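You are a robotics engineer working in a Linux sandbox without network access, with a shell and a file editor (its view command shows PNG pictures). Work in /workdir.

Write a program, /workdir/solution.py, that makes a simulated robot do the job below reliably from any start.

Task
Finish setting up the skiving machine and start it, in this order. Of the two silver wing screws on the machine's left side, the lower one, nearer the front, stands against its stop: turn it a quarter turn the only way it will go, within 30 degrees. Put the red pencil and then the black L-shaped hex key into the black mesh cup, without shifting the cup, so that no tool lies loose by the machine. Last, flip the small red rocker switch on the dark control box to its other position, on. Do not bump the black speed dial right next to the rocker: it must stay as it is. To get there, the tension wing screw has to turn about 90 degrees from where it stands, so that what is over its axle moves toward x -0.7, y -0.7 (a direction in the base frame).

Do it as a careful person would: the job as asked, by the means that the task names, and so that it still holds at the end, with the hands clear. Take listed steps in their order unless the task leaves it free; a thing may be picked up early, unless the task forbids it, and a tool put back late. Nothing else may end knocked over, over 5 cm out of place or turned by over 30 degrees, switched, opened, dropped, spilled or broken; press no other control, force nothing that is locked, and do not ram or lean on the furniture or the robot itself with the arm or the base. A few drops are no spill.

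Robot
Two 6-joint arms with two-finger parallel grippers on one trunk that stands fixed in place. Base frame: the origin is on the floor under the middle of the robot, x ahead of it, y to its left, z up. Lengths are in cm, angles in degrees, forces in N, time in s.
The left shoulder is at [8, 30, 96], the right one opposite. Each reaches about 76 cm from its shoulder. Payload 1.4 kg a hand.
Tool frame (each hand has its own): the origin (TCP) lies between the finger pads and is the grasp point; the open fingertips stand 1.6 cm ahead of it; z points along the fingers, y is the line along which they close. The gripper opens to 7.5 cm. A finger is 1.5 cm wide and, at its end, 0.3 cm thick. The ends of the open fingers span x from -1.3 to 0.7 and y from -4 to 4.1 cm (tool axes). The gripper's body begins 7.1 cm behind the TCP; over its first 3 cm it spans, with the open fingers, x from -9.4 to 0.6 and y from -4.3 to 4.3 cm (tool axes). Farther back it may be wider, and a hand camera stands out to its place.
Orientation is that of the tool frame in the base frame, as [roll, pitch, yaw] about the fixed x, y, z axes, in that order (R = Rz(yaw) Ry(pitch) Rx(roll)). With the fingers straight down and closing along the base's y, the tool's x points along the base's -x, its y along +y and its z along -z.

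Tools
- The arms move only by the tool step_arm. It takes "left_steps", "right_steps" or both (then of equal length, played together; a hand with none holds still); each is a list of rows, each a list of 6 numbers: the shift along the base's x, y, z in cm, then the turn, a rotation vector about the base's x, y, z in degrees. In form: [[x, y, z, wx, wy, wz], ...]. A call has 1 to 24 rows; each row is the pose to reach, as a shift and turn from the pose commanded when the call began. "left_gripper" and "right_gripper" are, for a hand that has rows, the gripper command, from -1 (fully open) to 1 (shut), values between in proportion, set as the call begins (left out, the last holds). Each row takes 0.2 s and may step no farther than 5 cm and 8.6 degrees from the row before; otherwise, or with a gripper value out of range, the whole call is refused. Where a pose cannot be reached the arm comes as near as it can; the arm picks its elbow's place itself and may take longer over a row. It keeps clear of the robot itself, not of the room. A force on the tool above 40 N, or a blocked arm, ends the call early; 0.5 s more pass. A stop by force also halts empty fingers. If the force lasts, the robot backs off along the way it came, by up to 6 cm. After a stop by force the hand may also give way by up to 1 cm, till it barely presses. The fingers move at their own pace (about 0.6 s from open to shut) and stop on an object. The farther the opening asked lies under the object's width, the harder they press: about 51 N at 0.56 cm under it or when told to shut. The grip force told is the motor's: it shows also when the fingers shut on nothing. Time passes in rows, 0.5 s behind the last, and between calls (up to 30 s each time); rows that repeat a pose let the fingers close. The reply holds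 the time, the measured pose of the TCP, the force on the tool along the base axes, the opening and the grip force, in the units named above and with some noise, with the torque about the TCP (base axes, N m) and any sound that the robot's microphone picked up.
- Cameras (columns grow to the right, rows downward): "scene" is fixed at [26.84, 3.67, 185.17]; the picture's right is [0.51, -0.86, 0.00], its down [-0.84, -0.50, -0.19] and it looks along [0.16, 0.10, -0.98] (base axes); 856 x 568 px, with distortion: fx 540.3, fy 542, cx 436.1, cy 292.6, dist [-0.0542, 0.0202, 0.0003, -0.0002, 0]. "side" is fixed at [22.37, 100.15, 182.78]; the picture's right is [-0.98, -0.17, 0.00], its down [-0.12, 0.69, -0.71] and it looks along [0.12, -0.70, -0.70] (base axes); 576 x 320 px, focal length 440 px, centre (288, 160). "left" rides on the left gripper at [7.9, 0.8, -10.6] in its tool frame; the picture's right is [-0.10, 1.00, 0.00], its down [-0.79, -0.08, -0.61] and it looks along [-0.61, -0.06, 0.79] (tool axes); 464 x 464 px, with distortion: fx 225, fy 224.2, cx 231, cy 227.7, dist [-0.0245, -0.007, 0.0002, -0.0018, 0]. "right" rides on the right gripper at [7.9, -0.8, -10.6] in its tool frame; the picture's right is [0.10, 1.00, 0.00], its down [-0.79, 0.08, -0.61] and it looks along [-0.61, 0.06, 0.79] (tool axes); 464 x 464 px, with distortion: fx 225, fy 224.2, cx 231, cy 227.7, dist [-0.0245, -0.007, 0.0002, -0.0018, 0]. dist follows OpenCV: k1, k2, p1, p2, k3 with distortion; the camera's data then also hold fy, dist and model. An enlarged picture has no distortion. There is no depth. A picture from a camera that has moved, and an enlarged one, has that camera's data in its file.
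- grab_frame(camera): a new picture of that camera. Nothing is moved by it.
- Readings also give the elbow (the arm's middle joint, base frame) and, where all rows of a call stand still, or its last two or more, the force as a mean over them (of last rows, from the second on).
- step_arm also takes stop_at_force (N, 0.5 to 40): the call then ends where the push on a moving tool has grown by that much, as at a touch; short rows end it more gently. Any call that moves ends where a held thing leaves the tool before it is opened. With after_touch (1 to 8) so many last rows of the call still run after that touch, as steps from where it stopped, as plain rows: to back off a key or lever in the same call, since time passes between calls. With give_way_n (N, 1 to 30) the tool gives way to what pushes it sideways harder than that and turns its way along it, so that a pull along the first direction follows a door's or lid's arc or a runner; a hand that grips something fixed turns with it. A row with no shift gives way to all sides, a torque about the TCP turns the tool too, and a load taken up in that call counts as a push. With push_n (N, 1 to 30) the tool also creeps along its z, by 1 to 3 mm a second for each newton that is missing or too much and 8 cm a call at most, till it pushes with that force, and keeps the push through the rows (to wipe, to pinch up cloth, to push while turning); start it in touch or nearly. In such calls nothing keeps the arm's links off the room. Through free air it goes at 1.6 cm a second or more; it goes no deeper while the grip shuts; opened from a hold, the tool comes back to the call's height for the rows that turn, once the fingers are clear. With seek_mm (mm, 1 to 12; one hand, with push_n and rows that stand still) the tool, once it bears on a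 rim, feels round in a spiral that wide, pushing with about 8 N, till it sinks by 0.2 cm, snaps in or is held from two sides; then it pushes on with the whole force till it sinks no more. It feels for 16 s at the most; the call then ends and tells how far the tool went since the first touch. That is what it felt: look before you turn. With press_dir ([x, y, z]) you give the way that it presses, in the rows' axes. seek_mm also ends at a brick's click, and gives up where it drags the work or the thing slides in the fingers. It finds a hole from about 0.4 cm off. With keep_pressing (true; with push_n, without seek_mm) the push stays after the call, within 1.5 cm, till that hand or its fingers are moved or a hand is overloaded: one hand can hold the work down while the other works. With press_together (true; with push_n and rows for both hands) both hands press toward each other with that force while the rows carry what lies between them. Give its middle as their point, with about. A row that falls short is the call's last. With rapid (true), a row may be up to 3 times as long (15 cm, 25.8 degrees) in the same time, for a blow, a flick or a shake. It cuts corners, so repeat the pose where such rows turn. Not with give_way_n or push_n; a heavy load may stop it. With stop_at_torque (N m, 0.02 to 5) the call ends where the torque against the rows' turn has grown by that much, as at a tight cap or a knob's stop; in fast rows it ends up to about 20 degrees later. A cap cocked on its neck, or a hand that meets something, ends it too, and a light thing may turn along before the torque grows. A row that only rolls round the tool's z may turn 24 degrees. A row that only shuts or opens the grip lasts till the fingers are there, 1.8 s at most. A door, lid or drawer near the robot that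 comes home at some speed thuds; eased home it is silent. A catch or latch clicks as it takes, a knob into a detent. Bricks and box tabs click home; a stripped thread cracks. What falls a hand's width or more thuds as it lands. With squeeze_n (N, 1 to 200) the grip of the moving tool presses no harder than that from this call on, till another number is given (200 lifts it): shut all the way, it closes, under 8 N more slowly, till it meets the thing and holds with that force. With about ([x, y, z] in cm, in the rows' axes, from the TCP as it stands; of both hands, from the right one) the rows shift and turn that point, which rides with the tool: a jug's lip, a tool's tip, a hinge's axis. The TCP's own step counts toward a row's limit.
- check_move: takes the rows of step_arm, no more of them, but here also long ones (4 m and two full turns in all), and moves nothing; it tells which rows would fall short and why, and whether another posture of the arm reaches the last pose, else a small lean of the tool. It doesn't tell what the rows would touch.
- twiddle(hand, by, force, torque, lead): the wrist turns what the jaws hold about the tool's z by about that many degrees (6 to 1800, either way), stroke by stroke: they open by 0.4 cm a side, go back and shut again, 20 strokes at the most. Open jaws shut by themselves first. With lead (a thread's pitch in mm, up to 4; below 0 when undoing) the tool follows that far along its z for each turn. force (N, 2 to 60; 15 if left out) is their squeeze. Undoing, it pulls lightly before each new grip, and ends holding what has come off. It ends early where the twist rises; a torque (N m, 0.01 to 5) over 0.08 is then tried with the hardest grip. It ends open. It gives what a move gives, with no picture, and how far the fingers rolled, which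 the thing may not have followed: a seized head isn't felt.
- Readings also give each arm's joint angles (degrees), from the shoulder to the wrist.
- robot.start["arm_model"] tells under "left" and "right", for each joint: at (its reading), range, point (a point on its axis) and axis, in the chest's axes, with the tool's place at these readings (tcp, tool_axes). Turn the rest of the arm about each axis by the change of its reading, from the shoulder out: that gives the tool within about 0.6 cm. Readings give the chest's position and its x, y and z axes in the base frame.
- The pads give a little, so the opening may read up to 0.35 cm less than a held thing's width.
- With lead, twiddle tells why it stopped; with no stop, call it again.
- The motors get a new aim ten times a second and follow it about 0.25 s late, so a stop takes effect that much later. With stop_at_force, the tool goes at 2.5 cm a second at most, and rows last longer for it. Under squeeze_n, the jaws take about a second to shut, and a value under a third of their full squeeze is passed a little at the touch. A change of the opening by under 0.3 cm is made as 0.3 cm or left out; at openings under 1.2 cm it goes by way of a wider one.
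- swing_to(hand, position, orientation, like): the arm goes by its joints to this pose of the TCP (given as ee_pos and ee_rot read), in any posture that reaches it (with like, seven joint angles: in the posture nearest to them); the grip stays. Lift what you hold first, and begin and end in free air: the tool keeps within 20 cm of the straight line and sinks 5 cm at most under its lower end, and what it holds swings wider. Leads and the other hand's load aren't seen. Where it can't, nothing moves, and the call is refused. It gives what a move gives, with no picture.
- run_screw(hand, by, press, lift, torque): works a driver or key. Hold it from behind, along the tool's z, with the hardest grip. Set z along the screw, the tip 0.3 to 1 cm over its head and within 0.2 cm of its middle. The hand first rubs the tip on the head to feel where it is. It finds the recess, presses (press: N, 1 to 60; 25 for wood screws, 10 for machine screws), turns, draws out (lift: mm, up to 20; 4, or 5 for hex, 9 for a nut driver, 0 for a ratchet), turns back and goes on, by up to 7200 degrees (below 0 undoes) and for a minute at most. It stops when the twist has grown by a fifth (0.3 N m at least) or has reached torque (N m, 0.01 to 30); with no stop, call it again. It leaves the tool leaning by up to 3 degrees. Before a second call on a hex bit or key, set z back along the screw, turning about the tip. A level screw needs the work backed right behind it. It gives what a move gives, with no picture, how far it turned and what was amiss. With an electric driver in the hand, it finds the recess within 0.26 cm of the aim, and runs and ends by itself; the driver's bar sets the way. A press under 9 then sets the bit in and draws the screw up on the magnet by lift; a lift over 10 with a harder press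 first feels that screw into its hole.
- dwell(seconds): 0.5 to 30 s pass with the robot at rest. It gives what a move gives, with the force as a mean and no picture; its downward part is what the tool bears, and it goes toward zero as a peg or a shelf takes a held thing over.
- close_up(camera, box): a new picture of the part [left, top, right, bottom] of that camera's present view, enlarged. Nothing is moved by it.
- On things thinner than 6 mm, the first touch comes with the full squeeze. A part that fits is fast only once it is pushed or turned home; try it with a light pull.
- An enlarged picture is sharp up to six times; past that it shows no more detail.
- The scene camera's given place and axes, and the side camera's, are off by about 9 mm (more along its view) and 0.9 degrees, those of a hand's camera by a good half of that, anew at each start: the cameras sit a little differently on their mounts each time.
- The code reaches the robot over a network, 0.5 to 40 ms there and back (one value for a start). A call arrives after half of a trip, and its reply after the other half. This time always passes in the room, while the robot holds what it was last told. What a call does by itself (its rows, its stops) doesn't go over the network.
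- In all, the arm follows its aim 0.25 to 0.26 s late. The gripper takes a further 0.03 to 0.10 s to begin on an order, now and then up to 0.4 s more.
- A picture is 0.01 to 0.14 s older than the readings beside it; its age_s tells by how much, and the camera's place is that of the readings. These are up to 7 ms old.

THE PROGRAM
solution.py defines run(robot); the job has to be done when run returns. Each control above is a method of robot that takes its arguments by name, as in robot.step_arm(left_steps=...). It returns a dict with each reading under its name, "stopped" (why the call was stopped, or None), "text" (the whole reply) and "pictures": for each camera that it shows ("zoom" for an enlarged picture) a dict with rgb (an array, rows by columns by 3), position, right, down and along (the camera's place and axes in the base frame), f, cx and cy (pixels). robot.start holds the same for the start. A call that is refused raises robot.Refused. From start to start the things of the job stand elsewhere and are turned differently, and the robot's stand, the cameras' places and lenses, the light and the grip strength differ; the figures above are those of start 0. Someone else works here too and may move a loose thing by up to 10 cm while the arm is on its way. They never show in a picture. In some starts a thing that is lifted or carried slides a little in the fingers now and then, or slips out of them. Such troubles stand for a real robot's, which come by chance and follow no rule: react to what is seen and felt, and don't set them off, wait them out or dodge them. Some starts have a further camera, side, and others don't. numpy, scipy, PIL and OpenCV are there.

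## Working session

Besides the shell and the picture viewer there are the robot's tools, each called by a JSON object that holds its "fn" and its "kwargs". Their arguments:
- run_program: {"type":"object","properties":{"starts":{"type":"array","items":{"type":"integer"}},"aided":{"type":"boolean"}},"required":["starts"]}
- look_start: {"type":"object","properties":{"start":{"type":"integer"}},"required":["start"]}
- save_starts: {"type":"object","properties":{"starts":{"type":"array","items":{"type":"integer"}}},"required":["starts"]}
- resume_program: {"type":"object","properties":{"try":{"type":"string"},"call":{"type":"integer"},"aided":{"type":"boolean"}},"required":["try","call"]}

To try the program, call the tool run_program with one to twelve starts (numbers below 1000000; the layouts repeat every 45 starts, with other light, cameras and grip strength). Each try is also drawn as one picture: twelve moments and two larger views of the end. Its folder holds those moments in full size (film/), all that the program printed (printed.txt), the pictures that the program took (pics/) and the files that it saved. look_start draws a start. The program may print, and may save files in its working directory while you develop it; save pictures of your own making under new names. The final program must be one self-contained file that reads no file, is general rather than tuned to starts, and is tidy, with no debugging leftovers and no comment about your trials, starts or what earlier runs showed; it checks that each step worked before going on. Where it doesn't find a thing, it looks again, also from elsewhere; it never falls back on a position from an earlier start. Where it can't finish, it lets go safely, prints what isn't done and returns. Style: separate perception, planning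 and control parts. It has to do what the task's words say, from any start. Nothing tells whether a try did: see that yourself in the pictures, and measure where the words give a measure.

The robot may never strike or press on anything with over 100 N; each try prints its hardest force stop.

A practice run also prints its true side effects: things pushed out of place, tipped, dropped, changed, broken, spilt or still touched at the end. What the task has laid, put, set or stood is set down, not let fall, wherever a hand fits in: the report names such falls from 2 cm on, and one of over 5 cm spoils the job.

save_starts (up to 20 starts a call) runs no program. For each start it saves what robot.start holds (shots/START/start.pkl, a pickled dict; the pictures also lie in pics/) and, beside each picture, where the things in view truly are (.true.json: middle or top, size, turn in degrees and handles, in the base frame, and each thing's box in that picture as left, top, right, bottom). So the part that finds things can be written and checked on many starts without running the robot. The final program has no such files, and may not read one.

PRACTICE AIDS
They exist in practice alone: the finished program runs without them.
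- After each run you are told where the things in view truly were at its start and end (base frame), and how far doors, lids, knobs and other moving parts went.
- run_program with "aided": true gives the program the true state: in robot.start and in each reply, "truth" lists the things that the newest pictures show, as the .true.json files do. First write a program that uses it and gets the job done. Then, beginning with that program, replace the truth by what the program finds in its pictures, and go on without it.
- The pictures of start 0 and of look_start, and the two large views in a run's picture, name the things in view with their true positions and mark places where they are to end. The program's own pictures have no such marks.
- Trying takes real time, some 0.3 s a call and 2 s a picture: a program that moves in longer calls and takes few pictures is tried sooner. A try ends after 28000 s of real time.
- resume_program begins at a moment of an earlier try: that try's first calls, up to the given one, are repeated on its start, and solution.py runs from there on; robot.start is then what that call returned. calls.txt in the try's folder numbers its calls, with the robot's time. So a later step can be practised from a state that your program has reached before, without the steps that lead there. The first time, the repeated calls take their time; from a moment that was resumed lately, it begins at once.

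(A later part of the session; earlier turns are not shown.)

```bash
cd /workdir; cat src/c_planning.py
```

```text
# =============================================================================
# Planning
# =============================================================================

# A block is a box grown by its rounding; with a ring, it is swept round its z axis at that radius.
Block = namedtuple("Block", "pose half rounding ring", defaults=(0.0, 0.0))


def box(frame, x0, x1, y0, y1, z0, z1):
    low, high = np.array([x0, y0, z0]), np.array([x1, y1, z1])
    return Block(frame @ shift((low + high) / 2), (high - low) / 2)


def rod(frame, start, end, radius):
    start, end = np.asarray(start, float), np.asarray(end, float)
    way = end - start
    dip = -np.degrees(np.arctan2(way[2], length(way[:2])))
    return Block(frame @ shift((start + end) / 2) @ attitude(heading(way), dip, 0), length(way) / 2 * Z, radius)


def tube(frame, inner, outer, height):
    return Block(frame @ shift(height / 2 * Z), np.array([outer - inner, 0, height]) / 2, ring=(inner + outer) / 2)


def clearance_of(centres, radii, blocks):
    """The least gap between each set of balls and the blocks."""
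    least = np.full(centres.shape[:-2], np.inf)
    for pose, half, rounding, ring in blocks:
        local = transform(inverse(pose), centres)
        if ring:
            local[..., 0], local[..., 1] = length(local[..., :2]) - ring, 0
        beyond = np.maximum(np.abs(local) - half, 0)
        distances = np.sqrt(np.einsum("...i,...i", beyond, beyond))
        least = np.minimum(least, (distances - radii).min(axis=-1) - rounding)
    return least


BASE = np.eye(4)
CROSSBAR = box(BASE, -12, 16.5, -48, 48, 60, 85.5)
SURROUNDINGS = [box(BASE, -100, 150, -150, 150, 60, BENCH), CROSSBAR, box(BASE, -9, 5, -5, 5, 60, 200),
                rod(BASE, (6, 30, 85), (6, 30, 97), 6), rod(BASE, (6, -30, 85), (6, -30, 97), 6)]
ANYWHERE_IN_CUP = tube(BASE, 0, 7, 15)  # takes in the pencil, whichever way it leans


def arm_blocks(kinematics, joints):
    corners = [origin(link) for link in kinematics.links(joints)]
    return [rod(BASE, start, end, radius) for start, end, radius in zip(corners, corners[1:], (6, 9, 11))]


def machine_blocks(machine):
    """The machine, and the space around it that the hands keep out of."""
    body = [(-12.7, 24, -46, -4.7, -5.3, 5.2), (-9, 24, -46, -4.7, 0, 7.7), (-14.3, -4, -18, -4.1, 3.7, 6),
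            (-17.5, -12, -32, -7, -5.3, 2.2), (-8.8, -6, -4.7, -1.7, 3.9, 6), (-0.5, 0.8, -4.7, -1.8, -0.9, 6.7),
            (4.5, 7.5, -4.7, -1.5, 1.7, 5.7), (-16, 3, -5, 0, -5.3, -4.3), (-7.5, 12, -24, -10, 4, 25),
            (-14, -3, -11, -6.5, 18, 23)]
    rods = [((-8.3, -2.5, 4.8), (-14.3, -2.7, 0), 0.8), ((-14.8, -2.7, -0.3), (-15.2, -2.7, -0.5), 1.4),
            ((-12.5, -2.7, -3.2), (-14.8, -2.7, -3.2), 1.3)]
    around = [(1.5, 10, 10, 52, -5.3, -2.6), (10, 22, 10, 36, -5.3, 9), (6, 22, 38, 54, -5.3, 23),
              (-20, 22, 54, 90, -5.3, 27), (22, 60, -100, 100, -5.3, 120), (-32, 22, -100, -60, -5.3, 14)]
    return [box(machine, *sides) for sides in body + around] + [rod(machine, *ends) for ends in rods]


def control_box_blocks(pose):
    """The box, and its dial with room to spare."""
    (x0, y0, _), (x1, y1, top) = BOX_CORNERS.min(axis=0), BOX_CORNERS.max(axis=0)
    return [box(pose, x0, x1, y0, y1, 0, top), tube(pose @ shift(DIAL * (1, 1, 0)), 0, 3.0, DIAL[2] + 1.5)]


def tool_blocks(tool, pose):
    return [rod(pose, *ends, tool.radius) for ends in tool.axes]


def tool_balls(tool, pose):
    """Balls (x, y, z, radius) along a tool, in the frame that its pose is given in."""
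    ends = transform(pose, tool.axes)
    centres = np.vstack([np.linspace(a, b, int(length(b - a) / 0.7) + 2) for a, b in ends])
    return np.column_stack([centres, np.full(len(centres), tool.radius)])


class Space:
    """Where one arm, with its hand and what that holds, is clear of a set of blocks."""

    def __init__(self, kinematics, hand_balls, blocks):
        self.kinematics, self.hand_balls, self.blocks = kinematics, hand_balls, blocks

    def clearance(self, joints):
        """The robot keeps off its crossbar by what the motors read, so that is allowed for as well."""
        true, as_read = (self.kinematics.balls(each, self.hand_balls) for each in (joints, joints - self.kinematics.offsets))
        return np.minimum(clearance_of(*true, self.blocks), clearance_of(*as_read, [CROSSBAR]))

    def rate(self, poses):
        """The joint angles, the joint slack and the clearance of each of a stack of tool poses."""
        joints = self.kinematics.joints(poses)
        slack = self.kinematics.slack(joints)
        clearance = np.full(slack.shape, -np.inf)
        clearance[slack > 0] = self.clearance(joints[slack > 0])
        return joints, slack, clearance

    def route(self, start, goal, margin):
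        """Joint waypoints from start to goal; near its ends the way may be as tight as they are."""
        ends = np.array([start, goal])
        room_at_ends = self.clearance(ends) - 0.2

        def is_free(joints):
            eased = room_at_ends + 0.08 * np.maximum(np.abs(joints[:, None] - ends).max(axis=-1) - 3, 0)
            return self.clearance(joints) >= np.minimum(margin, eased.min(axis=1))

        def connects(a, b):
            return is_free(np.linspace(a, b, int(np.abs(a - b).max() / 2) + 2)).all()

        if connects(start, goal):
            return [goal]
        stops = start + RANDOM.random((900, 1)) * (goal - start)
        stops += RANDOM.normal(size=(900, 6)) * RANDOM.uniform(5, 40, (900, 1))
        stops = stops[self.kinematics.slack(stops) > 10]
        stops = stops[is_free(stops)]
        from_start, to_goal = [], []
        for stop in stops[np.argsort(length(stops - start) + length(stops - goal))][:250]:
            first, second = connects(start, stop), connects(stop, goal)
            if first and second:
                return [stop, goal]
            from_start += [stop] * bool(first)
            to_goal += [stop] * bool(second)
        for a, b in itertools.product(from_start[:15], to_goal[:15]):
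            if connects(a, b):
                return [a, b, goal]
        return None


def sight_room(cameras, target):
    """How far the robot's crossbar stays out of the lines of sight from cameras to target."""
    return clearance_of(np.linspace(cameras, target, 30, axis=-2), 0, [CROSSBAR])


def plan_view(space, now, target, azimuth, dip, distance, margin, leeway=25):
    """Joint angles from which the hand camera sees target, from near the wished direction."""
    count = 4000
    off = RANDOM.normal(size=(count, 3)) * RANDOM.random((count, 1))
    dips = dip + leeway * off[:, 1]
    sight = (turn(Z, azimuth) @ turn(Y, 90 + dips) @ turn(X, leeway * off[:, 0])
             @ turn(Z, RANDOM.uniform(-180, 180, count)))
    camera = target - sight[:, :3, 2] * distance * np.exp(0.2 * off[:, 2:])
    poses = shift(camera) @ sight @ turn(Y, 15) @ shift(-space.kinematics.camera)
    joints, slack, clearance = space.rate(poses)
    cost = (length(off) + length(joints - now) / 500 + np.maximum(16 - slack, 0) / 30
            + np.maximum(3 - sight_room(camera, target), 0) / 2)
    cost[(slack < 9) | (clearance < margin)] = np.inf
    return joints[np.argmin(cost)] if np.isfinite(cost.min()) else None


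class Stroke(namedtuple("Stroke", "azimuth low high")):
    """The way that the fingers point at the screw, and the tilts between which they can turn it."""

    @property
    def middle(self):
        return (self.low + self.high) / 2


def pinch_pose(machine, azimuth, tilt, back=0.0):
    """The fingertips astride the screw's collar, turned by tilt about its axle; back draws them off."""
    return (machine @ shift(COLLAR) @ turn(Y, tilt) @ attitude(azimuth, 0, -90)
            @ shift((-0.1, 0, -1.1 - back)))


def plan_stroke(space, machine):
    """The widest turn about the screw's axle that the hand can make, or None.

    The hand goes close to the machine, and the arm is stretched out, only as far as need be.
    """
    tilts = np.arange(5, 66)
    for margin, bend, least in ((1.1, 11, 30), (0.75, 11, 12), (0.5, 9, 9), (0.3, 8, 7), (0.3, 5, 7), (0.25, 1, 4)):
        strokes = []
        for azimuth in range(-42, -21):
            _, slack, clearance = space.rate(pinch_pose(machine, azimuth, tilts))
            usable = np.concatenate([[0], (slack > bend) & (clearance > margin), [0]])
            bounds = np.flatnonzero(np.diff(usable)).reshape(-1, 2)
            strokes += [Stroke(azimuth, tilts[first], tilts[last - 1]) for first, last in bounds]
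        widest = max(strokes, key=lambda stroke: stroke.high - stroke.low, default=None)
        if widest and widest.high - widest.low >= least:
            return widest
    return None


def share_out(angle, stroke):
    """The first and last tilts of equal strokes that together turn the screw's top by angle toward the front."""
    count = int(np.ceil(abs(angle) / (stroke.high - stroke.low)))
    tilts = (stroke.high, stroke.high - abs(angle) / count)
    return [tilts if angle > 0 else tilts[::-1]] * count


FINGERTIP, PADS = np.array([0.0, 0.0, 1.5]), np.array([0.0, 0.0, 1.1])

# A grip is a hold (x, y, facing) and three angles of the hand: its tilt toward the camera's side,
# its skew to the tool, which the closing fingers take out, and its lean about the tool.
Insertion = namedtuple("Insertion", "pose rise cost")


def grips_for(holds, tilts, skews=(0, -14, 14, -28, 28), leans=(0, -10, 10)):
    index, *angles = combinations(np.arange(len(holds)), tilts, skews, leans)
    return np.column_stack([np.array(holds, float)[index], *angles])


def grasp_poses(tool, lying, grips, skewed=True):
    """The hand's poses with the fingertips on the bench, astride a lying tool."""
    x, y, facing, tilt, skew, lean = np.moveaxis(grips, -1, 0)
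    spot = origin(lying @ shift(np.stack([x, y, 0 * x], axis=-1))) - tool.radius * Z
    level = shift(spot) @ turn(Z, heading(lying[..., :3, 0]) + facing + skew * skewed)
    return level @ turn(X, lean) @ turn(Y, -tilt) @ turn(X, 180) @ shift(-FINGERTIP)


def held_pose(tool, lying, grip):
    """Where a tool lies in the hand once the fingers have closed on it."""
    return inverse(grasp_poses(tool, lying, grip, skewed=False)) @ lying


def slid(held, distance):
    """A tool's pose in the hand if it has been gripped farther along its shaft."""
    return held @ shift(np.multiply.outer(distance, X))


def sagged(held, angle):
    """A tool's pose in the hand once its weight has turned it between the pads."""
    return shift(PADS) @ turn(Y, -angle) @ shift(-PADS) @ held


def grasp_costs(space, tool, lying, grips):
    """How awkward it is to come down on a lying tool with each of the grips; infinite where it cannot be done."""
    poses = grasp_poses(tool, lying, grips)
    _, slack, clearance = space.rate(np.array([shift(height * Z) @ poses for height in (1.4, 3.2, 6, 10)]))
    costs = (np.maximum(1 - slack.min(axis=0) / 15, 0) ** 2 + np.maximum(2.5 - clearance[1:].min(axis=0), 0) ** 2
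             + (grips[..., 4] / 25) ** 2 + (grips[..., 5] / 9) ** 2)
    return np.where((slack.min(axis=0) > 2) & (clearance.min(axis=0) > 0.6), costs, np.inf)


def plan_insertion(space, cup, contents, load, wished_lean):
    """The pose from which a held tool is let go in the cup, having come straight down by rise; or None.

    The load is the tool's balls in the hand's frame. The wished lean is a level
    vector, as long as the tool's top should lean that way in degrees.
    """
    far_end = load[np.argmax(length(load[:, :3] - FINGERTIP)), :3] - FINGERTIP
    tilt = np.degrees(np.arctan2(far_end[2], far_end[0]))
    outward = heading(origin(cup) - space.kinematics.base)
    means, spreads = np.array([outward, *wished_lean[:2], 0, 0, 0.9]), np.array([45, 12, 12, 1.2, 1.2, 0.6])

    def rate(values):
        azimuth, lean, aside, gap = values[:, 0], values[:, 1:3] @ (Y, -X), values[:, 3:5], values[:, 5]
        poses = turn(lean) @ attitude(azimuth, tilt, 0)
        centres = transform(poses, load[:, :3])
        lowest = centres[..., 2].min(axis=1)
        within = (centres[..., 2:] < lowest[:, None, None] + CUP_HEIGHT).astype(float)
        middle = (centres * within).sum(axis=1) / within.sum(axis=1)
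        poses[:, :3, 3] = origin(cup) + np.column_stack([aside - middle[:, :2], CUP_FLOOR + load[0, 3] + gap - lowest])
        rise = CUP_HEIGHT + 2.0 - gap
        way = shift(np.multiply.outer(np.outer((0, 0.15, 0.4, 1, 1.35), rise), Z)) @ poses
        _, slack, hand_room = space.rate(way)
        lowered = shift(np.outer(np.arange(8), Z))[:, None] @ poses
        wall_room, contents_room = (clearance_of(transform(lowered, load[:, :3]), load[:, 3], blocks).min(axis=0)
                                    for blocks in ([tube(cup, CUP_BORE, CUP_RADIUS, CUP_HEIGHT)], contents))
        slack, hand_room = slack.min(axis=0), hand_room.min(axis=0)
        cost = (np.maximum(1.8 - wall_room, 0) ** 2 + np.maximum(1.8 - hand_room, 0) ** 2
                + np.maximum(1.6 - contents_room, 0) ** 2 + np.maximum(1 - slack / 15, 0) ** 2
                + 0.4 * (gap - 0.5) ** 2 + (length(values[:, 1:3] - wished_lean[:2]) / 20) ** 2)
        outside = length(aside) > CUP_BORE - 1
        cost[(slack < 2) | (np.minimum(wall_room, hand_room) < 0.4) | (gap < 0.3) | (gap > 3) | outside] = np.inf
        return poses, rise, cost

    values = means + spreads * RANDOM.normal(size=(600, 6))
    for scale in (0.5, 0.3, 0.2, 0.1):
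        leaders = values[np.argsort(rate(values)[2])[:15]]
        values = np.vstack([leaders, np.repeat(leaders, 10, axis=0) + scale * spreads * RANDOM.normal(size=(150, 6))])
    poses, rises, costs = rate(values)
    best = np.argmin(costs)
    return Insertion(poses[best], rises[best], costs[best]) if np.isfinite(costs[best]) else None


Handling = namedtuple("Handling", "hand grip lay cost")


def plan_handling(spaces, tool, lying, insertion_cost, places, mishaps):
    """How to get a lying tool into the cup; the cost is infinite if there is no way.

    Gives the hand, its grip and, where it is better to turn the tool round on the
    bench first, the one of the places to lay it at. insertion_cost(hand, held)
    rates the way into the cup. A hold that is among the mishaps (hand, grip) more
    than once is shunned.
    """
    def picking_costs(hand, grips):
        repeats = sum((grips[:, :3] == grip[:3]).all(axis=1) for other, grip in mishaps if other is hand)
        return grasp_costs(spaces[hand], tool, lying, grips) + 1.5 * np.maximum(repeats - 1, 0)

    options, handy = [], []
    for hand, tilt in itertools.product(spaces, (30, 20, 10, 0, -10)):
        grips = grips_for(tool.cup_holds, [tilt])
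        into_cup = insertion_cost(hand, held_pose(tool, lying, grips[0]))
        costs = picking_costs(hand, grips) + into_cup + ((tilt - 20) / 40) ** 2
        options.append(Handling(hand, grips[np.argmin(costs)], None, costs.min()))
        handy.append((into_cup, hand, grips[0]))
    direct = min(options, key=lambda option: option.cost)
    handy = sorted(handy, key=lambda entry: entry[0])[:4]
    detour = 2.0
    if direct.cost < handy[0][0] + detour or not len(places):
        return direct
    afterwards = np.min([grasp_costs(spaces[hand], tool, places, grip) + cost for cost, hand, grip in handy], axis=0)
    afterwards = np.minimum(afterwards, 10 + handy[0][0]) + detour + length(origin(places) - origin(lying)) / 30
    grips = grips_for(tool.other_holds, (0, 20, -10, 10, -20, -30))
    for hand, space in spaces.items():
        costs = picking_costs(hand, grips) + (grips[:, 3] / 40) ** 2
        for index in np.argsort(costs)[:6]:
            totals = costs[index] + afterwards + grasp_costs(space, tool, places, grips[index] * (1, 1, 1, 1, 0, 1))
            options.append(Handling(hand, grips[index], places[np.argmin(totals)], totals.min()))
    return min(options, key=lambda option: option.cost)


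def free_places(machine, tool, lying, blocks):
    """Poses for a tool on the open front part of the bench, well away from the blocks."""
    spots = transform(machine, RANDOM.uniform((-48, -50, 0), (-33, 0, 0), (300, 3)))
    spots[:, 2] = lying[2, 3]
    places = shift(spots) @ turn(Z, RANDOM.uniform(0, 360, 300)) @ shift(-origin(lying)) @ lying
    balls = tool_balls(tool, np.eye(4))
    return places[clearance_of(transform(places, balls[:, :3]), balls[:, 3], blocks) > 4]


Press = namedtuple("Press", "pose cost")
TIP_CORNERS = np.array([(x, y, z) for x, z in ((0.55, 1.6), (-0.7, 1.35)) for y in (-0.25, 0.25)])


def plan_press(space, point):
    """The pose in which the shut fingers' lowest corner rests on a point, having come straight down; or None."""
    outward = heading(point - space.kinematics.base)
    azimuth, dip, roll = RANDOM.uniform((outward - 80, 15, -180), (outward + 80, 90, 180), (6000, 3)).T
    poses = attitude(azimuth, dip, roll)
    corners = transform(poses, TIP_CORNERS)
    weights = np.exp(-corners[..., 2:] / 0.05 + corners[..., 2:].min(axis=1, keepdims=True) / 0.05)
    poses[:, :3, 3] = point - (corners * weights).sum(axis=1) / weights.sum(axis=1)
    _, slack, clearance = space.rate(np.array([shift(height * Z) @ poses for height in (0, 3, 7)]))
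    pressed_slack = space.kinematics.slack(space.kinematics.joints(shift(-4 * Z) @ poses))
    slack = np.minimum(slack.min(axis=0), pressed_slack)
    costs = (np.maximum(1 - slack / 15, 0) ** 2 * 3 + np.maximum(1.0 - clearance[0], 0) * 3
             + np.maximum(3.5 - clearance[1:].min(axis=0), 0) ** 2 / 4 + ((75 - dip) / 45) ** 2)
    costs[(slack < 1.5) | (clearance.min(axis=0) < 0.3)] = np.inf
    best = np.argmin(costs)
    return Press(poses[best], costs[best]) if np.isfinite(costs[best]) else None
```

```bash
cd /workdir; cat src/b0_models.py src/a_geometry.py
```

```text
# =============================================================================
# The shapes of the things
# =============================================================================

BENCH = 78.0

# The machine's frame has its origin on the tension screw's axle, x toward the back and y to the left.
# Each of its edges is given by two ends (in 0.1 mm); seen from the first, the brighter side is on the right.
MACHINE_EDGES = np.array("""
-1203  -192  221 -1434  -171   27    -795  -183  542  -671  -184  546    -204  -185 -480   -29  -183 -481
  -42  -204  329   -41  -165   38       7  -158 -536  -199  -171 -531      38  -179  186    32  -217  410
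-1604  -443 -459 -1624  -222 -516   -1154  -168 -489  -924  -336 -484    -941  -344 -469 -1090  -253 -473
 -932  -329 -524  -769  -381 -521    -909  -274  507 -1031  -280  397    -885  -320  545  -751  -321  554
 -836  -348   26  -833  -350 -265    -836  -334  193  -835  -334   56    -834  -349 -223  -829  -354 -451
 -727  -363 -528  -903  -323 -533    -712  -393 -481  -435  -380 -485    -495  -385 -476  -320  -313 -479
 -384  -378 -464  -579  -411 -464    -370  -362 -492  -229  -196 -479    -241  -181 -527  -430  -363 -542
  -47  -267  236   -48  -238  -61     -43  -291  514   -45  -211  378     -43  -473  625   -45  -274  509
   27  -197 -477   136  -278 -474      31  -254  484    26  -394  603     123  -266 -473   208  -431 -468
-1426  -456 -487 -1618  -394 -478    -989  -496 -315  -982  -491   81    -651  -437 -341  -654  -434  188
 -640  -487  489   -65  -487  479    -582  -410 -466  -766  -404 -465    -502  -498  696  -369  -503  657
 -236  -485  639  -769  -491  616      12  -485  726   -72  -485  643     127  -456  104   135  -505 -113
  129  -521 -235   135  -551 -442     167  -455  263   167  -456  118     194  -485  545   406  -488  586
  221  -487  730     9  -488  723     250  -490  309   591  -489  312     268  -486  738   754  -484  740
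  476  -478  342   278  -511  359     585  -591 -432   815  -590 -428     827  -601 -520   535  -597 -525
-1487  -530 -499 -1462  -953 -511     -96  -788 -458  -331  -790 -460     -92  -475  668   -77  -794  664
   18  -792  738    15  -497  736     128  -641  -45   130  -644 -360     177  -788 -455    12  -784 -455
  740  -495  758   744  -817  757    -929  -870 2039  -454  -975 2107    -502  -838  833    50  -838  833
 -497 -1022 2098  -953  -911 2029     -26  -840  830   462  -847  824   -1416 -1812 -490 -1425  -464 -492
 -680 -1108 1268  -501 -1112  880    -674 -1095 1915  -655 -1098 1449    -430 -1264 2331  -295 -1040 2334
 -705 -1216 1608  -703 -1386 1619    -705 -1445 1548  -708 -1141 1547    -704 -1363 1780  -703 -1229 1777
 -703 -1218 1678  -703 -1411 1682    -666 -1357 1283  -653 -1098 1279    -593 -1472 2242  -597 -1109 2242
-1568 -1442 -526 -1551 -1662 -552   -1455 -1268 -511 -1447 -1873 -513   -1266 -1705  131 -1268 -1206  130
-1211 -1155  142 -1204 -1730  142    -695 -1468 1846  -699 -1463 1545    -655 -1519 1449  -666 -1516 1865
 -352 -1521 2266  -663 -1501 2221    -324 -1534 2337  -434 -1293 2330    -266 -1723  724  -284 -1278  738
 -233 -1578 2330  -452 -1355 2335   -1245 -1727  169 -1065 -1728  562   -1188 -1726  390  -906 -1729  686
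-1005 -1728  629  -406 -1728  828    -666 -1725  739  -221 -1731  735   -1538 -2013  -53 -1542 -1827 -133
-1450 -1866  -72 -1458 -2045  -40     302 -1965 1450   332 -2012 1076   -1584 -2566  -66 -1568 -2405 -154
-1456 -2716 -504 -1456 -3118 -497   -1284 -2964   27 -1280 -2972 -272     872 -2381  753   871 -3649  764
-1416 -3836 -475 -1413 -2770 -484   -1291 -3374 -101 -1277 -3170 -100   -1281 -2979 -266 -1280 -3652 -263
-1273 -3661   18 -1277 -2938   19   -1463 -3449 -494 -1462 -3861 -491   -1276 -3663 -268 -1285 -3660   30
-1241 -3790  280 -1280 -3790 -261    -934 -3783  697 -1208 -3789  393     819 -3778  774  -772 -3782  757
""".split(), float).reshape(-1, 2, 3) / 100
AXLE_HEIGHT = 5.3
MACHINE_MIDDLE = np.array([-4.0, -14.0, 5.0])
COLLAR, COLLAR_WIDTH = np.array([0.0, -0.26, 0.0]), 1.9
WING_SIDE = np.array([[(0.21, 0.55, 0.45), (0.21, 0.9, 0.85)], [(0.21, 0.9, 0.85), (0.21, 0.95, 1.2)]])
WING_EDGES = np.vstack([WING_SIDE[:, ::way] * (x, 1, z) for way, x, z in itertools.product((1, -1), repeat=3)])


def closed(corners):
    """The edges of a polygon."""
    return np.stack([corners, np.roll(corners, -1, axis=0)], axis=1)


def circle(radius, height, count=24):
    return transform(turn(Z, np.arange(count) * 360 / count), (radius, 0, height))


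def rectangle(x0, x1, y0, y1, z):
    return np.array([(x0, y0, z), (x1, y0, z), (x1, y1, z), (x0, y1, z)], float)


# Points round the brass handle, which hides much of the machine from a hand at the screw.
HANDLE = transform(shift((-7.8, -2.5, 5.2)) @ turn(Y, -129), np.vstack([circle(0.75, z, 8) for z in (0, 8.3)]))

# The frames of the cup and of the control box lie on the bench: under the cup's middle, and under
# the rocker's pivot with x toward ON.
CUP_HEIGHT, CUP_RADIUS, CUP_BORE, CUP_FLOOR = 9.8, 4.0, 3.7, 0.3
CUP_RIM = np.vstack([circle(CUP_RADIUS, 9.68), circle(CUP_RADIUS - 0.03, CUP_HEIGHT)])
CUP_BASE = np.vstack([circle(CUP_RADIUS, 0.0), circle(CUP_RADIUS, 0.9)])
CUP_WALL = np.vstack([circle(3.85, 1.0), circle(3.85, 9.0)])
CUP_BODY = np.vstack([circle(CUP_RADIUS, CUP_HEIGHT), circle(CUP_RADIUS, 9.05), circle(3.95, 0.0)])
CUP_MOUTH = closed(circle(CUP_BORE, 9.47)[::-1])
CUP_RINGS = np.vstack([closed(circle(CUP_RADIUS, 9.7)), closed(circle(CUP_RADIUS, 0.4)), CUP_MOUTH])

BOX_CORNERS = np.vstack([rectangle(-3.62, 4.8, -8.87, 3.1, z) for z in (0.2, 4.25)]
                        + [rectangle(-3.4, 4.6, -8.65, 2.9, 4.55)])
DIAL = np.array([-0.1, -5.1, 6.5])
ROCKER_PIVOT = np.array([0.0, 0.0, 4.9])
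ROCKER_FACE = rectangle(-1.9, 1.9, -1.05, 1.05, 0.55)[::-1]
ROCKER_BODY = np.vstack([ROCKER_FACE, ROCKER_FACE - 0.65 * Z])
OFF, ON = -9, 9


def rocked(points, tilt):
    """Points of the rocker, in the frame of the box."""
    return transform(shift(ROCKER_PIVOT) @ turn(Y, tilt), points)


# A tool's frame is in the middle of its shaft, with x along it. Its body runs along the axes; it shows
# as a thin stroke of its colour along the strokes, and not along the gaps. The colour stops at the ends, and
# is unbroken for the inset before them. A hold is a place (x, y) and the way that the hand's camera faces;
# the cup holds leave a long end free on that side.
Tool = namedtuple("Tool", "name radius colour axes strokes ends inset gaps cup_holds other_holds")
PENCIL = Tool("pencil", 0.38, "redness",
              axes=np.array([[(-8.6, 0, 0), (8.6, 0, 0)]]),
              strokes=np.array([[(-6.4, 0, 0), (0, 0, 0)], [(0, 0, 0), (6.4, 0, 0)]]),
              ends=np.array([[(-6.6, -0.2, 0), (-6.6, 0.2, 0)], [(6.6, -0.2, 0), (6.6, 0.2, 0)]]), inset=1.3,
              gaps=np.array([[(-10.5, 0, 0), (-8.9, 0, 0)], [(8.9, 0, 0), (10.5, 0, 0)]]),
              cup_holds=[(-2.0, 0, 0), (2.0, 0, 180)],
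              other_holds=list(itertools.product((0, -3, 3, -6, 6), [0], (0, 180))))
KEY = Tool("hex key", 0.24, "darkness",
           axes=np.array([[(-4.65, 0, 0), (4.6, 0, 0)], [(4.6, 0, 0), (4.6, 3.35, 0)]]),
           strokes=np.array([[(-4.5, 0, 0), (-0.4, 0, 0)], [(-0.4, 0, 0), (3.9, 0, 0)], [(4.6, 0.7, 0), (4.6, 3.1, 0)]]),
           ends=np.array([[(4.84, 1.2, 0), (4.84, 3.0, 0)]]), inset=0.2,
           gaps=np.array([[(-6.2, 0, 0), (-5.0, 0, 0)], [(5.3, 0, 0), (6.5, 0, 0)],
                          [(4.6, 3.7, 0), (4.6, 4.9, 0)], [(4.6, -1.9, 0), (4.6, -0.7, 0)]]),
           cup_holds=[(-3.5, 0, 0)],
           other_holds=[*itertools.product((0, 2.2, -3.5), [0], (0, 180)), (4.6, 2.4, 90), (4.6, 2.4, -90)])
"""Finishes setting up the skiving machine and starts it.

The left hand turns the tension wing screw, the pencil and the hex key are put
into the mesh cup, and the rocker is pressed to ON. Everything is found with
the hand cameras, and looked at again from close by before it is touched.

Lengths are in cm and angles in degrees. A pose is a 4 x 4 matrix, and most
functions also take stacks of poses.
"""
import itertools
from collections import namedtuple
from contextlib import suppress
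from functools import cached_property, partial

import cv2
import numpy as np
from scipy.optimize import least_squares
from scipy.spatial.transform import Rotation


class Failure(Exception):
    """A step of the job cannot be completed."""


class Setback(Failure):
    """An attempt has gone wrong, and another may be made."""


# =============================================================================
# Geometry and kinematics
# =============================================================================

X, Y, Z = np.eye(3)
RANDOM = np.random.default_rng(0)


def shift(offset):
    offset = np.asarray(offset, float)
    pose = np.tile(np.eye(4), offset.shape[:-1] + (1, 1))
    pose[..., :3, 3] = offset
    return pose


def turn(axis, angle=1.0):
    """The rotation by the rotation vector axis * angle."""
    vector = np.asarray(axis, float) * np.asarray(angle, float)[..., None]
    pose = shift(np.zeros_like(vector))
    matrices = Rotation.from_rotvec(vector.reshape(-1, 3), degrees=True).as_matrix()
    pose[..., :3, :3] = matrices.reshape(vector.shape[:-1] + (3, 3))
    return pose


def rotation_vector(pose):
    return Rotation.from_matrix(pose[..., :3, :3]).as_rotvec(degrees=True)


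def disturbance(values):
    """The pose for six values: a shift and a rotation vector."""
    return shift(values[..., :3]) @ turn(values[..., 3:])


def scatter(count, spreads):
    """Random disturbances, of about those six sizes and many of them smaller."""
    return disturbance(RANDOM.normal(size=(count, 6)) * spreads * RANDOM.uniform(0.3, 1.3, (count, 1)))


def six_values(pose):
    return np.concatenate([origin(pose), rotation_vector(pose)], axis=-1)


def inverse(pose):
    return np.linalg.inv(pose)


def origin(pose):
    return pose[..., :3, 3]


def transform(pose, points):
    """Points given in the frame of a pose (or of each of a stack), in the parent frame."""
    points = np.asarray(points, float)
    if points.ndim == 1:
        return pose[..., :3, :3] @ points + origin(pose)
    return points @ np.swapaxes(pose[..., :3, :3], -1, -2) + pose[..., None, :3, 3]


def length(vectors):
    return np.linalg.norm(vectors, axis=-1)


def unit(vectors):
    return vectors / np.maximum(length(vectors), 1e-9)[..., None]


def heading(vector):
    return np.degrees(np.arctan2(vector[..., 1], vector[..., 0]))


def wrapped(angle, period=360):
    return (angle + period / 2) % period - period / 2


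def combinations(*values):
    """One array per argument; together they run through all combinations."""
    return [grid.ravel() for grid in np.meshgrid(*values, indexing="ij")]


def attitude(azimuth, dip, roll):
    """The fingers point along azimuth, dip below level; at roll 0 the camera hangs underneath."""
    return turn(Z, azimuth) @ turn(Y, 90 + np.asarray(dip)) @ turn(Z, roll)


def upright(pose, height=0.0):
    """The pose set level, with the point at that height over its origin kept in place."""
    return shift(transform(pose, height * Z) - height * Z) @ turn(Z, heading(pose[:3, 0]))


def between(start, end, fractions):
    """Poses on the straight way from start to end."""
    fractions = np.asarray(fractions, float)
    poses = turn(rotation_vector(end @ inverse(start)), fractions) @ start
    poses[..., :3, 3] = origin(start) + fractions[..., None] * (origin(end) - origin(start))
    return poses


def pose_distance(a, b):
    """The greater of the shift between poses and their turn, with 2 degrees counted as 1 cm."""
    return np.maximum(length(origin(a) - origin(b)), length(rotation_vector(b @ inverse(a))) / 2)


class Kinematics:
    """One arm: base yaw, shoulder, elbow, wrist pitch, wrist yaw and wrist roll."""

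    SHOULDER_OFFSET, UPPER_ARM, FOREARM, FOREARM_BEND, WRIST = 2.0, 26.4, 25.22, 13.76, 7.4
    TOOL = np.array([4.4, 0.0, 16.63])
    LOWEST = np.array([-148, -88, 22, -88, 2, -118])
    HIGHEST = np.array([173, 118, 175, 88, 178, 118])
    STIFFNESS = np.array([8000, 8000, 8000, 1000, 1000, 1000])  # N cm per radian

    def __init__(self, hand):
        self.side = 1 if hand == "left" else -1
        self.base = np.array([6.0, 30.0 * self.side, 96.0])
        self.camera = np.array([7.9, 0.8 * self.side, -10.6])
        self.offsets = np.zeros(6)  # true joint angles less those that the motors read

    def links(self, joints):
        """The poses of the upper arm, the forearm, the wrist and the tool."""
        yaw, shoulder, elbow, pitch, sideways, roll = np.moveaxis(np.asarray(joints, float), -1, 0)
        upper = (shift(self.base) @ turn(Z, -self.side * yaw)
                 @ shift(self.SHOULDER_OFFSET * X) @ turn(Y, shoulder))
        fore = upper @ shift(self.UPPER_ARM * Z) @ turn(Y, elbow)
        wrist = fore @ shift(transform(turn(Y, -self.FOREARM_BEND), self.FOREARM * Z)) @ turn(Y, pitch)
        tool = (wrist @ shift(self.WRIST * Z) @ turn(X, -self.side * (sideways - 90))
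                @ turn(Z, -self.side * roll) @ shift(self.TOOL))
        return upper, fore, wrist, tool

    def tool(self, joints):
        return self.links(joints)[-1]

    def joints(self, poses):
        """The joint angles for tool poses; a pose out of reach gives an elbow below its limit."""
        centre = transform(poses, -self.TOOL) - self.base
        yaw = heading(centre)
        local = turn(Z, -yaw) @ poses
        sideways = np.degrees(np.arcsin(np.clip(local[..., 1, 2], -1, 1)))
        total = np.arctan2(local[..., 0, 2], local[..., 2, 2]) % (2 * np.pi)
        roll = heading((turn(X, sideways) @ turn(Y, -np.degrees(total)) @ local)[..., 0])
        out = length(centre[..., :2]) - self.SHOULDER_OFFSET - self.WRIST * np.sin(total)
        up = centre[..., 2] - self.WRIST * np.cos(total)
        first, second = self.UPPER_ARM, self.FOREARM
        bend = np.arccos(np.clip((out**2 + up**2 - first**2 - second**2) / (2 * first * second), -1, 1))
        lean = np.arctan2(out, up) - np.arctan2(second * np.sin(bend), first + second * np.cos(bend))
        shoulder, elbow = np.degrees(lean), np.degrees(bend) + self.FOREARM_BEND
        pitch = wrapped(np.degrees(total) - shoulder - elbow)
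        return np.stack([-self.side * yaw, shoulder, elbow, pitch,
                         90 + self.side * sideways, -self.side * roll], axis=-1)

    def slack(self, joints):
        """How far the joint nearest to a limit is from it."""
        lowest, highest = self.LOWEST + np.maximum(self.offsets, 0), self.HIGHEST + np.minimum(self.offsets, 0)
        return np.minimum(joints - lowest, highest - joints).min(axis=-1)

    def lead(self, joints, point, force):
        """How far the soft joints must be commanded ahead for a point of the hand to push with a force."""
        nudge = 0.01
        moves = transform(self.tool(joints + nudge * np.eye(6)), point) - transform(self.tool(joints), point)
        return np.degrees(moves @ force / np.radians(nudge) / self.STIFFNESS)

    def offset(self, poses, offsets):
        """Where tool poses come to lie when the joints are changed by offsets."""
        return self.tool(self.joints(poses) + offsets)

    def hand_balls(self, opening):
        """Balls (x, y, z, radius) that cover the gripper and its camera, in the tool frame."""
        finger = [(0.35, 0.15, 1.3, 0.35), (-0.3, 0.15, 1.3, 0.35), (0.2, 0.25, 0.2, 0.5), (-1.3, 0.25, 0.2, 0.5)]
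        finger += [(x, 0.35, -1.4, 0.7) for x in (0.0, -1.4, -2.8)]
        finger += [(x, 0.7, -3.3, 1.0) for x in (-0.2, -2.3, -4.4)]
        finger += [(x, 1.1, -5.8, 1.45) for x in (-0.5, -3.1, -5.7, -8.3)]
        balls = [(x, side * (opening / 2 + y), z, r) for x, y, z, r in finger for side in (1, -1)]
        balls += [(x, y, -7.8, 1.2) for x in (-0.2, -3.0, -5.8, -8.6) for y in (-3.5, 0.0, 3.5)]
        balls += [(-4.4, 0.0, z, 3.2) for z in (-10.6, -13.6, -16.6)] + [(-8.2, 0.0, -9.6, 1.8)]
        balls += [(x, 0.1 * x * self.side, -12.1, r) for x, r in ((0.5, 1.0), (3.0, 1.0), (5.5, 1.0), (8.9, 1.9))]
        return np.array(balls)

    def balls(self, joints, hand_balls):
        """The centres and radii of balls that cover the forearm, the wrist and the hand."""
        _, fore, wrist, tool = self.links(joints)
        on_fore = np.array([(-6.0, 0.0, z, 4.0) for z in (3, 8, 13, 18, 22)])
        on_wrist = np.array([(0, 0, 0, 4.0), (-4, 0, 3, 3.5), (-4, 0, 7.4, 3.7), (-7.5, 0, 7.4, 3.7)])
        parts = ((fore, on_fore), (wrist, on_wrist), (tool, hand_balls))
        centres = np.concatenate([transform(pose, part[:, :3]) for pose, part in parts], axis=-2)
        return centres, np.concatenate([part[:, 3] for _, part in parts])
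```

```bash
cd /workdir; cat dev/t50.py; cd dev; python3 t50.py 2>&1 | tail -50
```

```text
import glob,re
for d in sorted(glob.glob('/workdir/runs/0[23]*/trace.txt')):
    T=open(d).read()
    out=[]
    for part in T.split('> press_rocker')[1:]:
        dip=re.findall(r'dip (\d+)',part); n=0; res=''; lead=0; F=0
        for l in part.splitlines():
            if 'heard: click' in l and not res: res='click'; n+=0 if False else 0
            if re.search(r' press <',l) and not res:
                n+=1; lead=re.search(r'aim-\[(.*?)\]',l)[1].split()[2]; F=re.search(r'F\[(.*?)\]',l)[1].split()[2]
            if 'STOP' in l: res+=' STOP'
        out.append(f'dip {dip[-1] if dip else None} steps {n} lead {lead} Fz {F} {res}')
    if out: print(d.split('/')[-2],' || '.join(out))
026_start0 dip 26 steps 6 lead -8.3 Fz 6.7 click STOP
027_start19 dip 75 steps 1 lead -1. Fz 4. click
027_start22 dip 70 steps 5 lead -2.8 Fz 4. click
027_start3 dip 80 steps 1 lead -1.4 Fz 3.9 click
027_start5 dip 33 steps 4 lead -5.3 Fz 4.6 click
027_start8 dip 74 steps 3 lead -1.8 Fz 6.7 click
028_start5 dip 35 steps 4 lead -4.9 Fz 5. click
029_start1 dip 75 steps 2 lead -1.3 Fz 3.2 click
029_start4 dip 74 steps 2 lead -1.2 Fz 2.2 click
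029_start7 dip 75 steps 2 lead -1.5 Fz 5.6 click
029_start9 dip 74 steps 0 lead 0 Fz 0 click
030_start15 dip 74 steps 2 lead -1.7 Fz 5.5 click
030_start23 dip 76 steps 1 lead -1.1 Fz 3.6 click
030_start38 dip 77 steps 1 lead -0.9 Fz 3.2 click
030_start39 dip 77 steps 0 lead 0 Fz 0 click
030_start46 dip 75 steps 3 lead -1.9 Fz 5.4 click
030_start7 dip 76 steps 8 lead -2.2 Fz 7.6 click
031_start0 dip 24 steps 6 lead -8.2 Fz 7. click STOP
031_start10 dip 72 steps 2 lead -1.5 Fz 4.6 click
031_start11 dip 66 steps 1 lead -1.4 Fz 4.5 click
031_start13 dip 77 steps 4 lead -1.8 Fz 6. click
031_start2 dip 24 steps 6 lead -8.9 Fz 7.4 click STOP
031_start3 dip 79 steps 2 lead -1.5 Fz 3.6 click
031_start8 dip 76 steps 6 lead -3.1 Fz 8.8 click
032_start14 dip 54 steps 4 lead -4. Fz 3.7 click
032_start16 dip 26 steps 5 lead -5.9 Fz 5.1 click
032_start17 dip 66 steps 2 lead -1.7 Fz 3.2 click
032_start18 dip 25 steps 6 lead -8.1 Fz 5.6  STOP || dip 29 steps 5 lead -7.1 Fz 5. click
032_start19 dip 75 steps 5 lead -2.2 Fz 4.4 click
032_start20 dip 74 steps 2 lead -1.5 Fz 3.7 click
032_start21 dip 60 steps 8 lead -5.5 Fz 6.9 click
032_start6 dip 75 steps 3 lead -1.6 Fz 5.4 click
033_start16 dip 27 steps 5 lead -5.6 Fz 4.3 click
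033_start22 dip 73 steps 7 lead -3.6 Fz 6.3 click
033_start24 dip 71 steps 2 lead -1.7 Fz 4. click
033_start25 dip 22 steps 4 lead -6.3 Fz 6.3  STOP || dip 23 steps 5 lead -6.7 Fz 5.4 click STOP
033_start26 dip 74 steps 1 lead -1.2 Fz 4.2 click
033_start27 dip 76 steps 1 lead -1.3 Fz 4.4 click
033_start28 dip 79 steps 6 lead -2.7 Fz 7.6 click
033_start29 dip 76 steps 1 lead -1.3 Fz 5.2 click
```

```bash
cd /workdir; grep -A40 "> press_rocker" runs/033_start25/trace.txt | cut -c1-220; grep -A32 "> press_rocker" runs/032_start18/trace.txt | cut -c1-220
```

```text
194  > press_rocker
194   plan_press L = (<[75.3  2.1 85. ] -103> 1.81) dip 20
194   plan_press R = (<[75.1  1.  84.9] -58> 2.49) dip 17
198   spot L control box = <[75.6  0.6 78.4] 46> (54/0.64) T[74.6, 0.6, 83.1] 9.0
198   plan_press L = (<[75.2  2.2 85.1] -107> 1.70) dip 22
201   spot L control box = <[75.7  0.5 78.7] 46> (55/0.68) T[74.6, 0.6, 83.1] 9.0
204   spot L control box = <[75.7  0.5 78.7] 46> (53/0.65) T[74.6, 0.6, 83.1] 9.0
206   press <[75.8  2.  85.5] -106> aim-[-0.4  0.1 -2. ] w0.0 F[-7.   2.5  4. ]
207   press <[75.8  2.1 85.4] -106> aim-[-0.8  0.3 -3.5] w0.0 F[-0.6  1.1  2.9]
208   press <[75.8  2.1 85.4] -106> aim-[-1.3  0.5 -4.9] w0.0 F[-4.   1.8  4.3]
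209   press <[75.8  2.1 85.3] -106> aim-[-1.9  0.7 -6.3] w0.0 F[-6.6  2.7  6.3]
210   STOP stopped in row 6 (left hand): the arm was blocked (hand on something outside); the commanded pose is now the measured one <[76.  2. 86.] -105> aim-[0. 0. 0.] w0.0 F[ 4.  -1.4 -0.6]
211   press <[75.8  2.  85.5] -106> aim-[-0.5  0.1 -2. ] w0.0 F[-6.   2.8  2.3]
217   spot L control box = <[75.8  0.7 78.8] 46> (57/0.69) T[74.6, 0.6, 83.1] 8.9
218  look_at_rocker = -9 (19.69 0.09) T[74.6, 0.6, 83.1] 8.9
218  > press_rocker
218   plan_press L = (<[75.3  2.1 85.4] -97> 1.74) dip 22
218   plan_press R = (<[75.2  1.1 85.2] -53> 2.43) dip 17
220   spot L control box = <[76.1  0.9 78.3] 45> (51/0.61) T[74.6, 0.6, 83.1] 8.9
220   plan_press L = (<[75.6  2.4 84.8] -96> 1.69) dip 23
223   spot L control box = <[75.7  0.6 78.6] 45> (67/0.79) T[74.6, 0.6, 83.1] 8.9
226   spot L control box = <[75.7  0.6 78.7] 46> (64/0.80) T[74.6, 0.6, 83.1] 8.9
229   press <[75.2  2.1 85.5] -96> aim-[-0.2 -0.1 -1.2] w0.02 F[-4.8  0.7  2.1]
230   press <[75.3  2.1 85.4] -96> aim-[-0.6  0.1 -2.7] w0.02 F[-6.3  2.8  3.5]
231   press <[75.3  2.1 85.3] -95> aim-[-1.1  0.3 -4. ] w0.0 F[-6.3  2.1  4.7]
232   press <[75.3  2.1 85.3] -95> aim-[-1.6  0.5 -5.5] w0.0 F[-4.4  2.5  3.9]
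233   press <[75.2  2.1 85.1] -95> aim-[-2.2  0.7 -6.7] w0.0 F[-7.8  3.1  5.4]
233   heard: click
234   STOP stopped in row 6 (left hand): the arm was blocked (hand on something outside); the commanded pose is now the measured one <[75.4  2.2 85.5] -95> aim-[0. 0. 0.] w0.02 F[ 2.4 -1.  -0.3]
235   press <[75.2  2.1 85.1] -95> aim-[-0.2 -0.1 -0.8] w0.02 F[1.1 0.7 1.9]
240   spot L control box = <[76.   0.9 78.3] 46> (57/0.70) T[74.6, 0.7, 83.1] -9.0
241  look_at_rocker = 9 (0.06 14.88) T[74.6, 0.7, 83.1] -9.0
244  END cpu 37 t 434.6
197  > press_rocker
197   plan_press L = (<[74.4  0.9 85.1] -87> 1.70) dip 23
197   plan_press R = (<[74.4  0.4 85.1] -64> 1.87) dip 22
201   spot L control box = <[74.4 -0.2 78.5] 44> (45/0.54) T[74.6, 0.6, 83.1] 9.0
201   plan_press L = (<[74.   1.2 85.2] -95> 1.57) dip 25
205   spot L control box = <[74.3  0.2 79. ] 45> (54/0.72) T[74.6, 0.6, 83.1] 9.0
207   spot L control box = <[74.3  0.2 79. ] 45> (62/0.82) T[74.6, 0.6, 83.1] 9.0
209   press <[74.1  1.4 85.8] -94> aim-[-0.3  0.2 -1.5] w0.0 F[ 1.9 -1.   2.1]
210   press <[74.2  1.4 85.6] -94> aim-[-0.8  0.4 -2.8] w0.0 F[ 2.4 -0.7  1.6]
211   press <[74.2  1.4 85.5] -94> aim-[-1.3  0.6 -4.2] w0.0 F[-2.4  1.   4. ]
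212   press <[74.1  1.4 85.5] -94> aim-[-1.8  0.8 -5.5] w0.0 F[ 3.2 -1.5  3.7]
213   press <[74.1  1.4 85.4] -94> aim-[-2.3  1.1 -6.8] w0.0 F[-3.6  0.6  5.1]
214   press <[74.1  1.4 85.3] -94> aim-[-3.   1.3 -8.1] w0.0 F[ 2.  -0.5  5.6]
215   STOP stopped in row 8 (left hand): the arm was blocked (hand on something outside); the commanded pose is now the measured one <[74.4  1.3 86.2] -93> aim-[0. 0. 0.] w0.0 F[-2.7  1.5  1.7]
216   press <[74.1  1.4 85.7] -94> aim-[-0.3  0.2 -1.5] w0.0 F[-4.2  2.5  1.3]
222   spot L control box = <[74.2  0.3 78.9] 46> (50/0.60) T[74.6, 0.6, 83.1] 9.0
223  look_at_rocker = -9 (13.50 0.85) T[74.6, 0.6, 83.1] 9.0
223  > press_rocker
223   plan_press L = (<[73.9  1.8 85.6] -100> 1.46) dip 28
223   plan_press R = (<[73.7  0.9 85.5] -61> 1.71) dip 23
225   spot L control box = <[74.2 -0.  78.7] 45> (56/0.66) T[74.6, 0.6, 83.1] 9.0
225   plan_press L = (<[73.9  1.5 85.4] -100> 1.43) dip 29
228   spot L control box = <[74.2  0.1 78.9] 45> (62/0.75) T[74.6, 0.6, 83.1] 9.0
230   spot L control box = <[74.3  0.2 78.9] 45> (68/0.84) T[74.6, 0.6, 83.1] 9.0
232   press <[74.2  1.7 85.7] -100> aim-[-0.2  0.1 -1.8] w0.0 F[-7.1  2.5  2.5]
233   press <[74.3  1.6 85.7] -100> aim-[-0.7  0.3 -3.2] w0.0 F[-7.8  3.2  4.1]
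234   press <[74.3  1.6 85.6] -100> aim-[-1.3  0.6 -4.5] w0.0 F[1.2 0.1 4. ]
235   press <[74.3  1.6 85.5] -100> aim-[-1.8  0.8 -5.8] w0.0 F[-2.8  0.3  5.9]
236   press <[74.3  1.6 85.4] -100> aim-[-2.5  1.  -7.1] w0.0 F[-1.3 -0.4  5. ]
236   heard: click
237   press <[74.2  1.7 84.9] -100> aim-[-3.   1.2 -8. ] w0.0 F[-0.7  0.6  6.6]
238   press <[74.4  1.8 85.3] -100> aim-[-0.4  0.  -1.4] w0.0 F[ 3.3 -1.4  0.9]
243   spot L control box = <[74.6  0.1 78.8] 46> (61/0.74) T[74.6, 0.7, 83.1] -9.0
244  look_at_rocker = 9 (1.00 20.99) T[74.6, 0.7, 83.1] -9.0
247  END cpu 48 t 442.5
```

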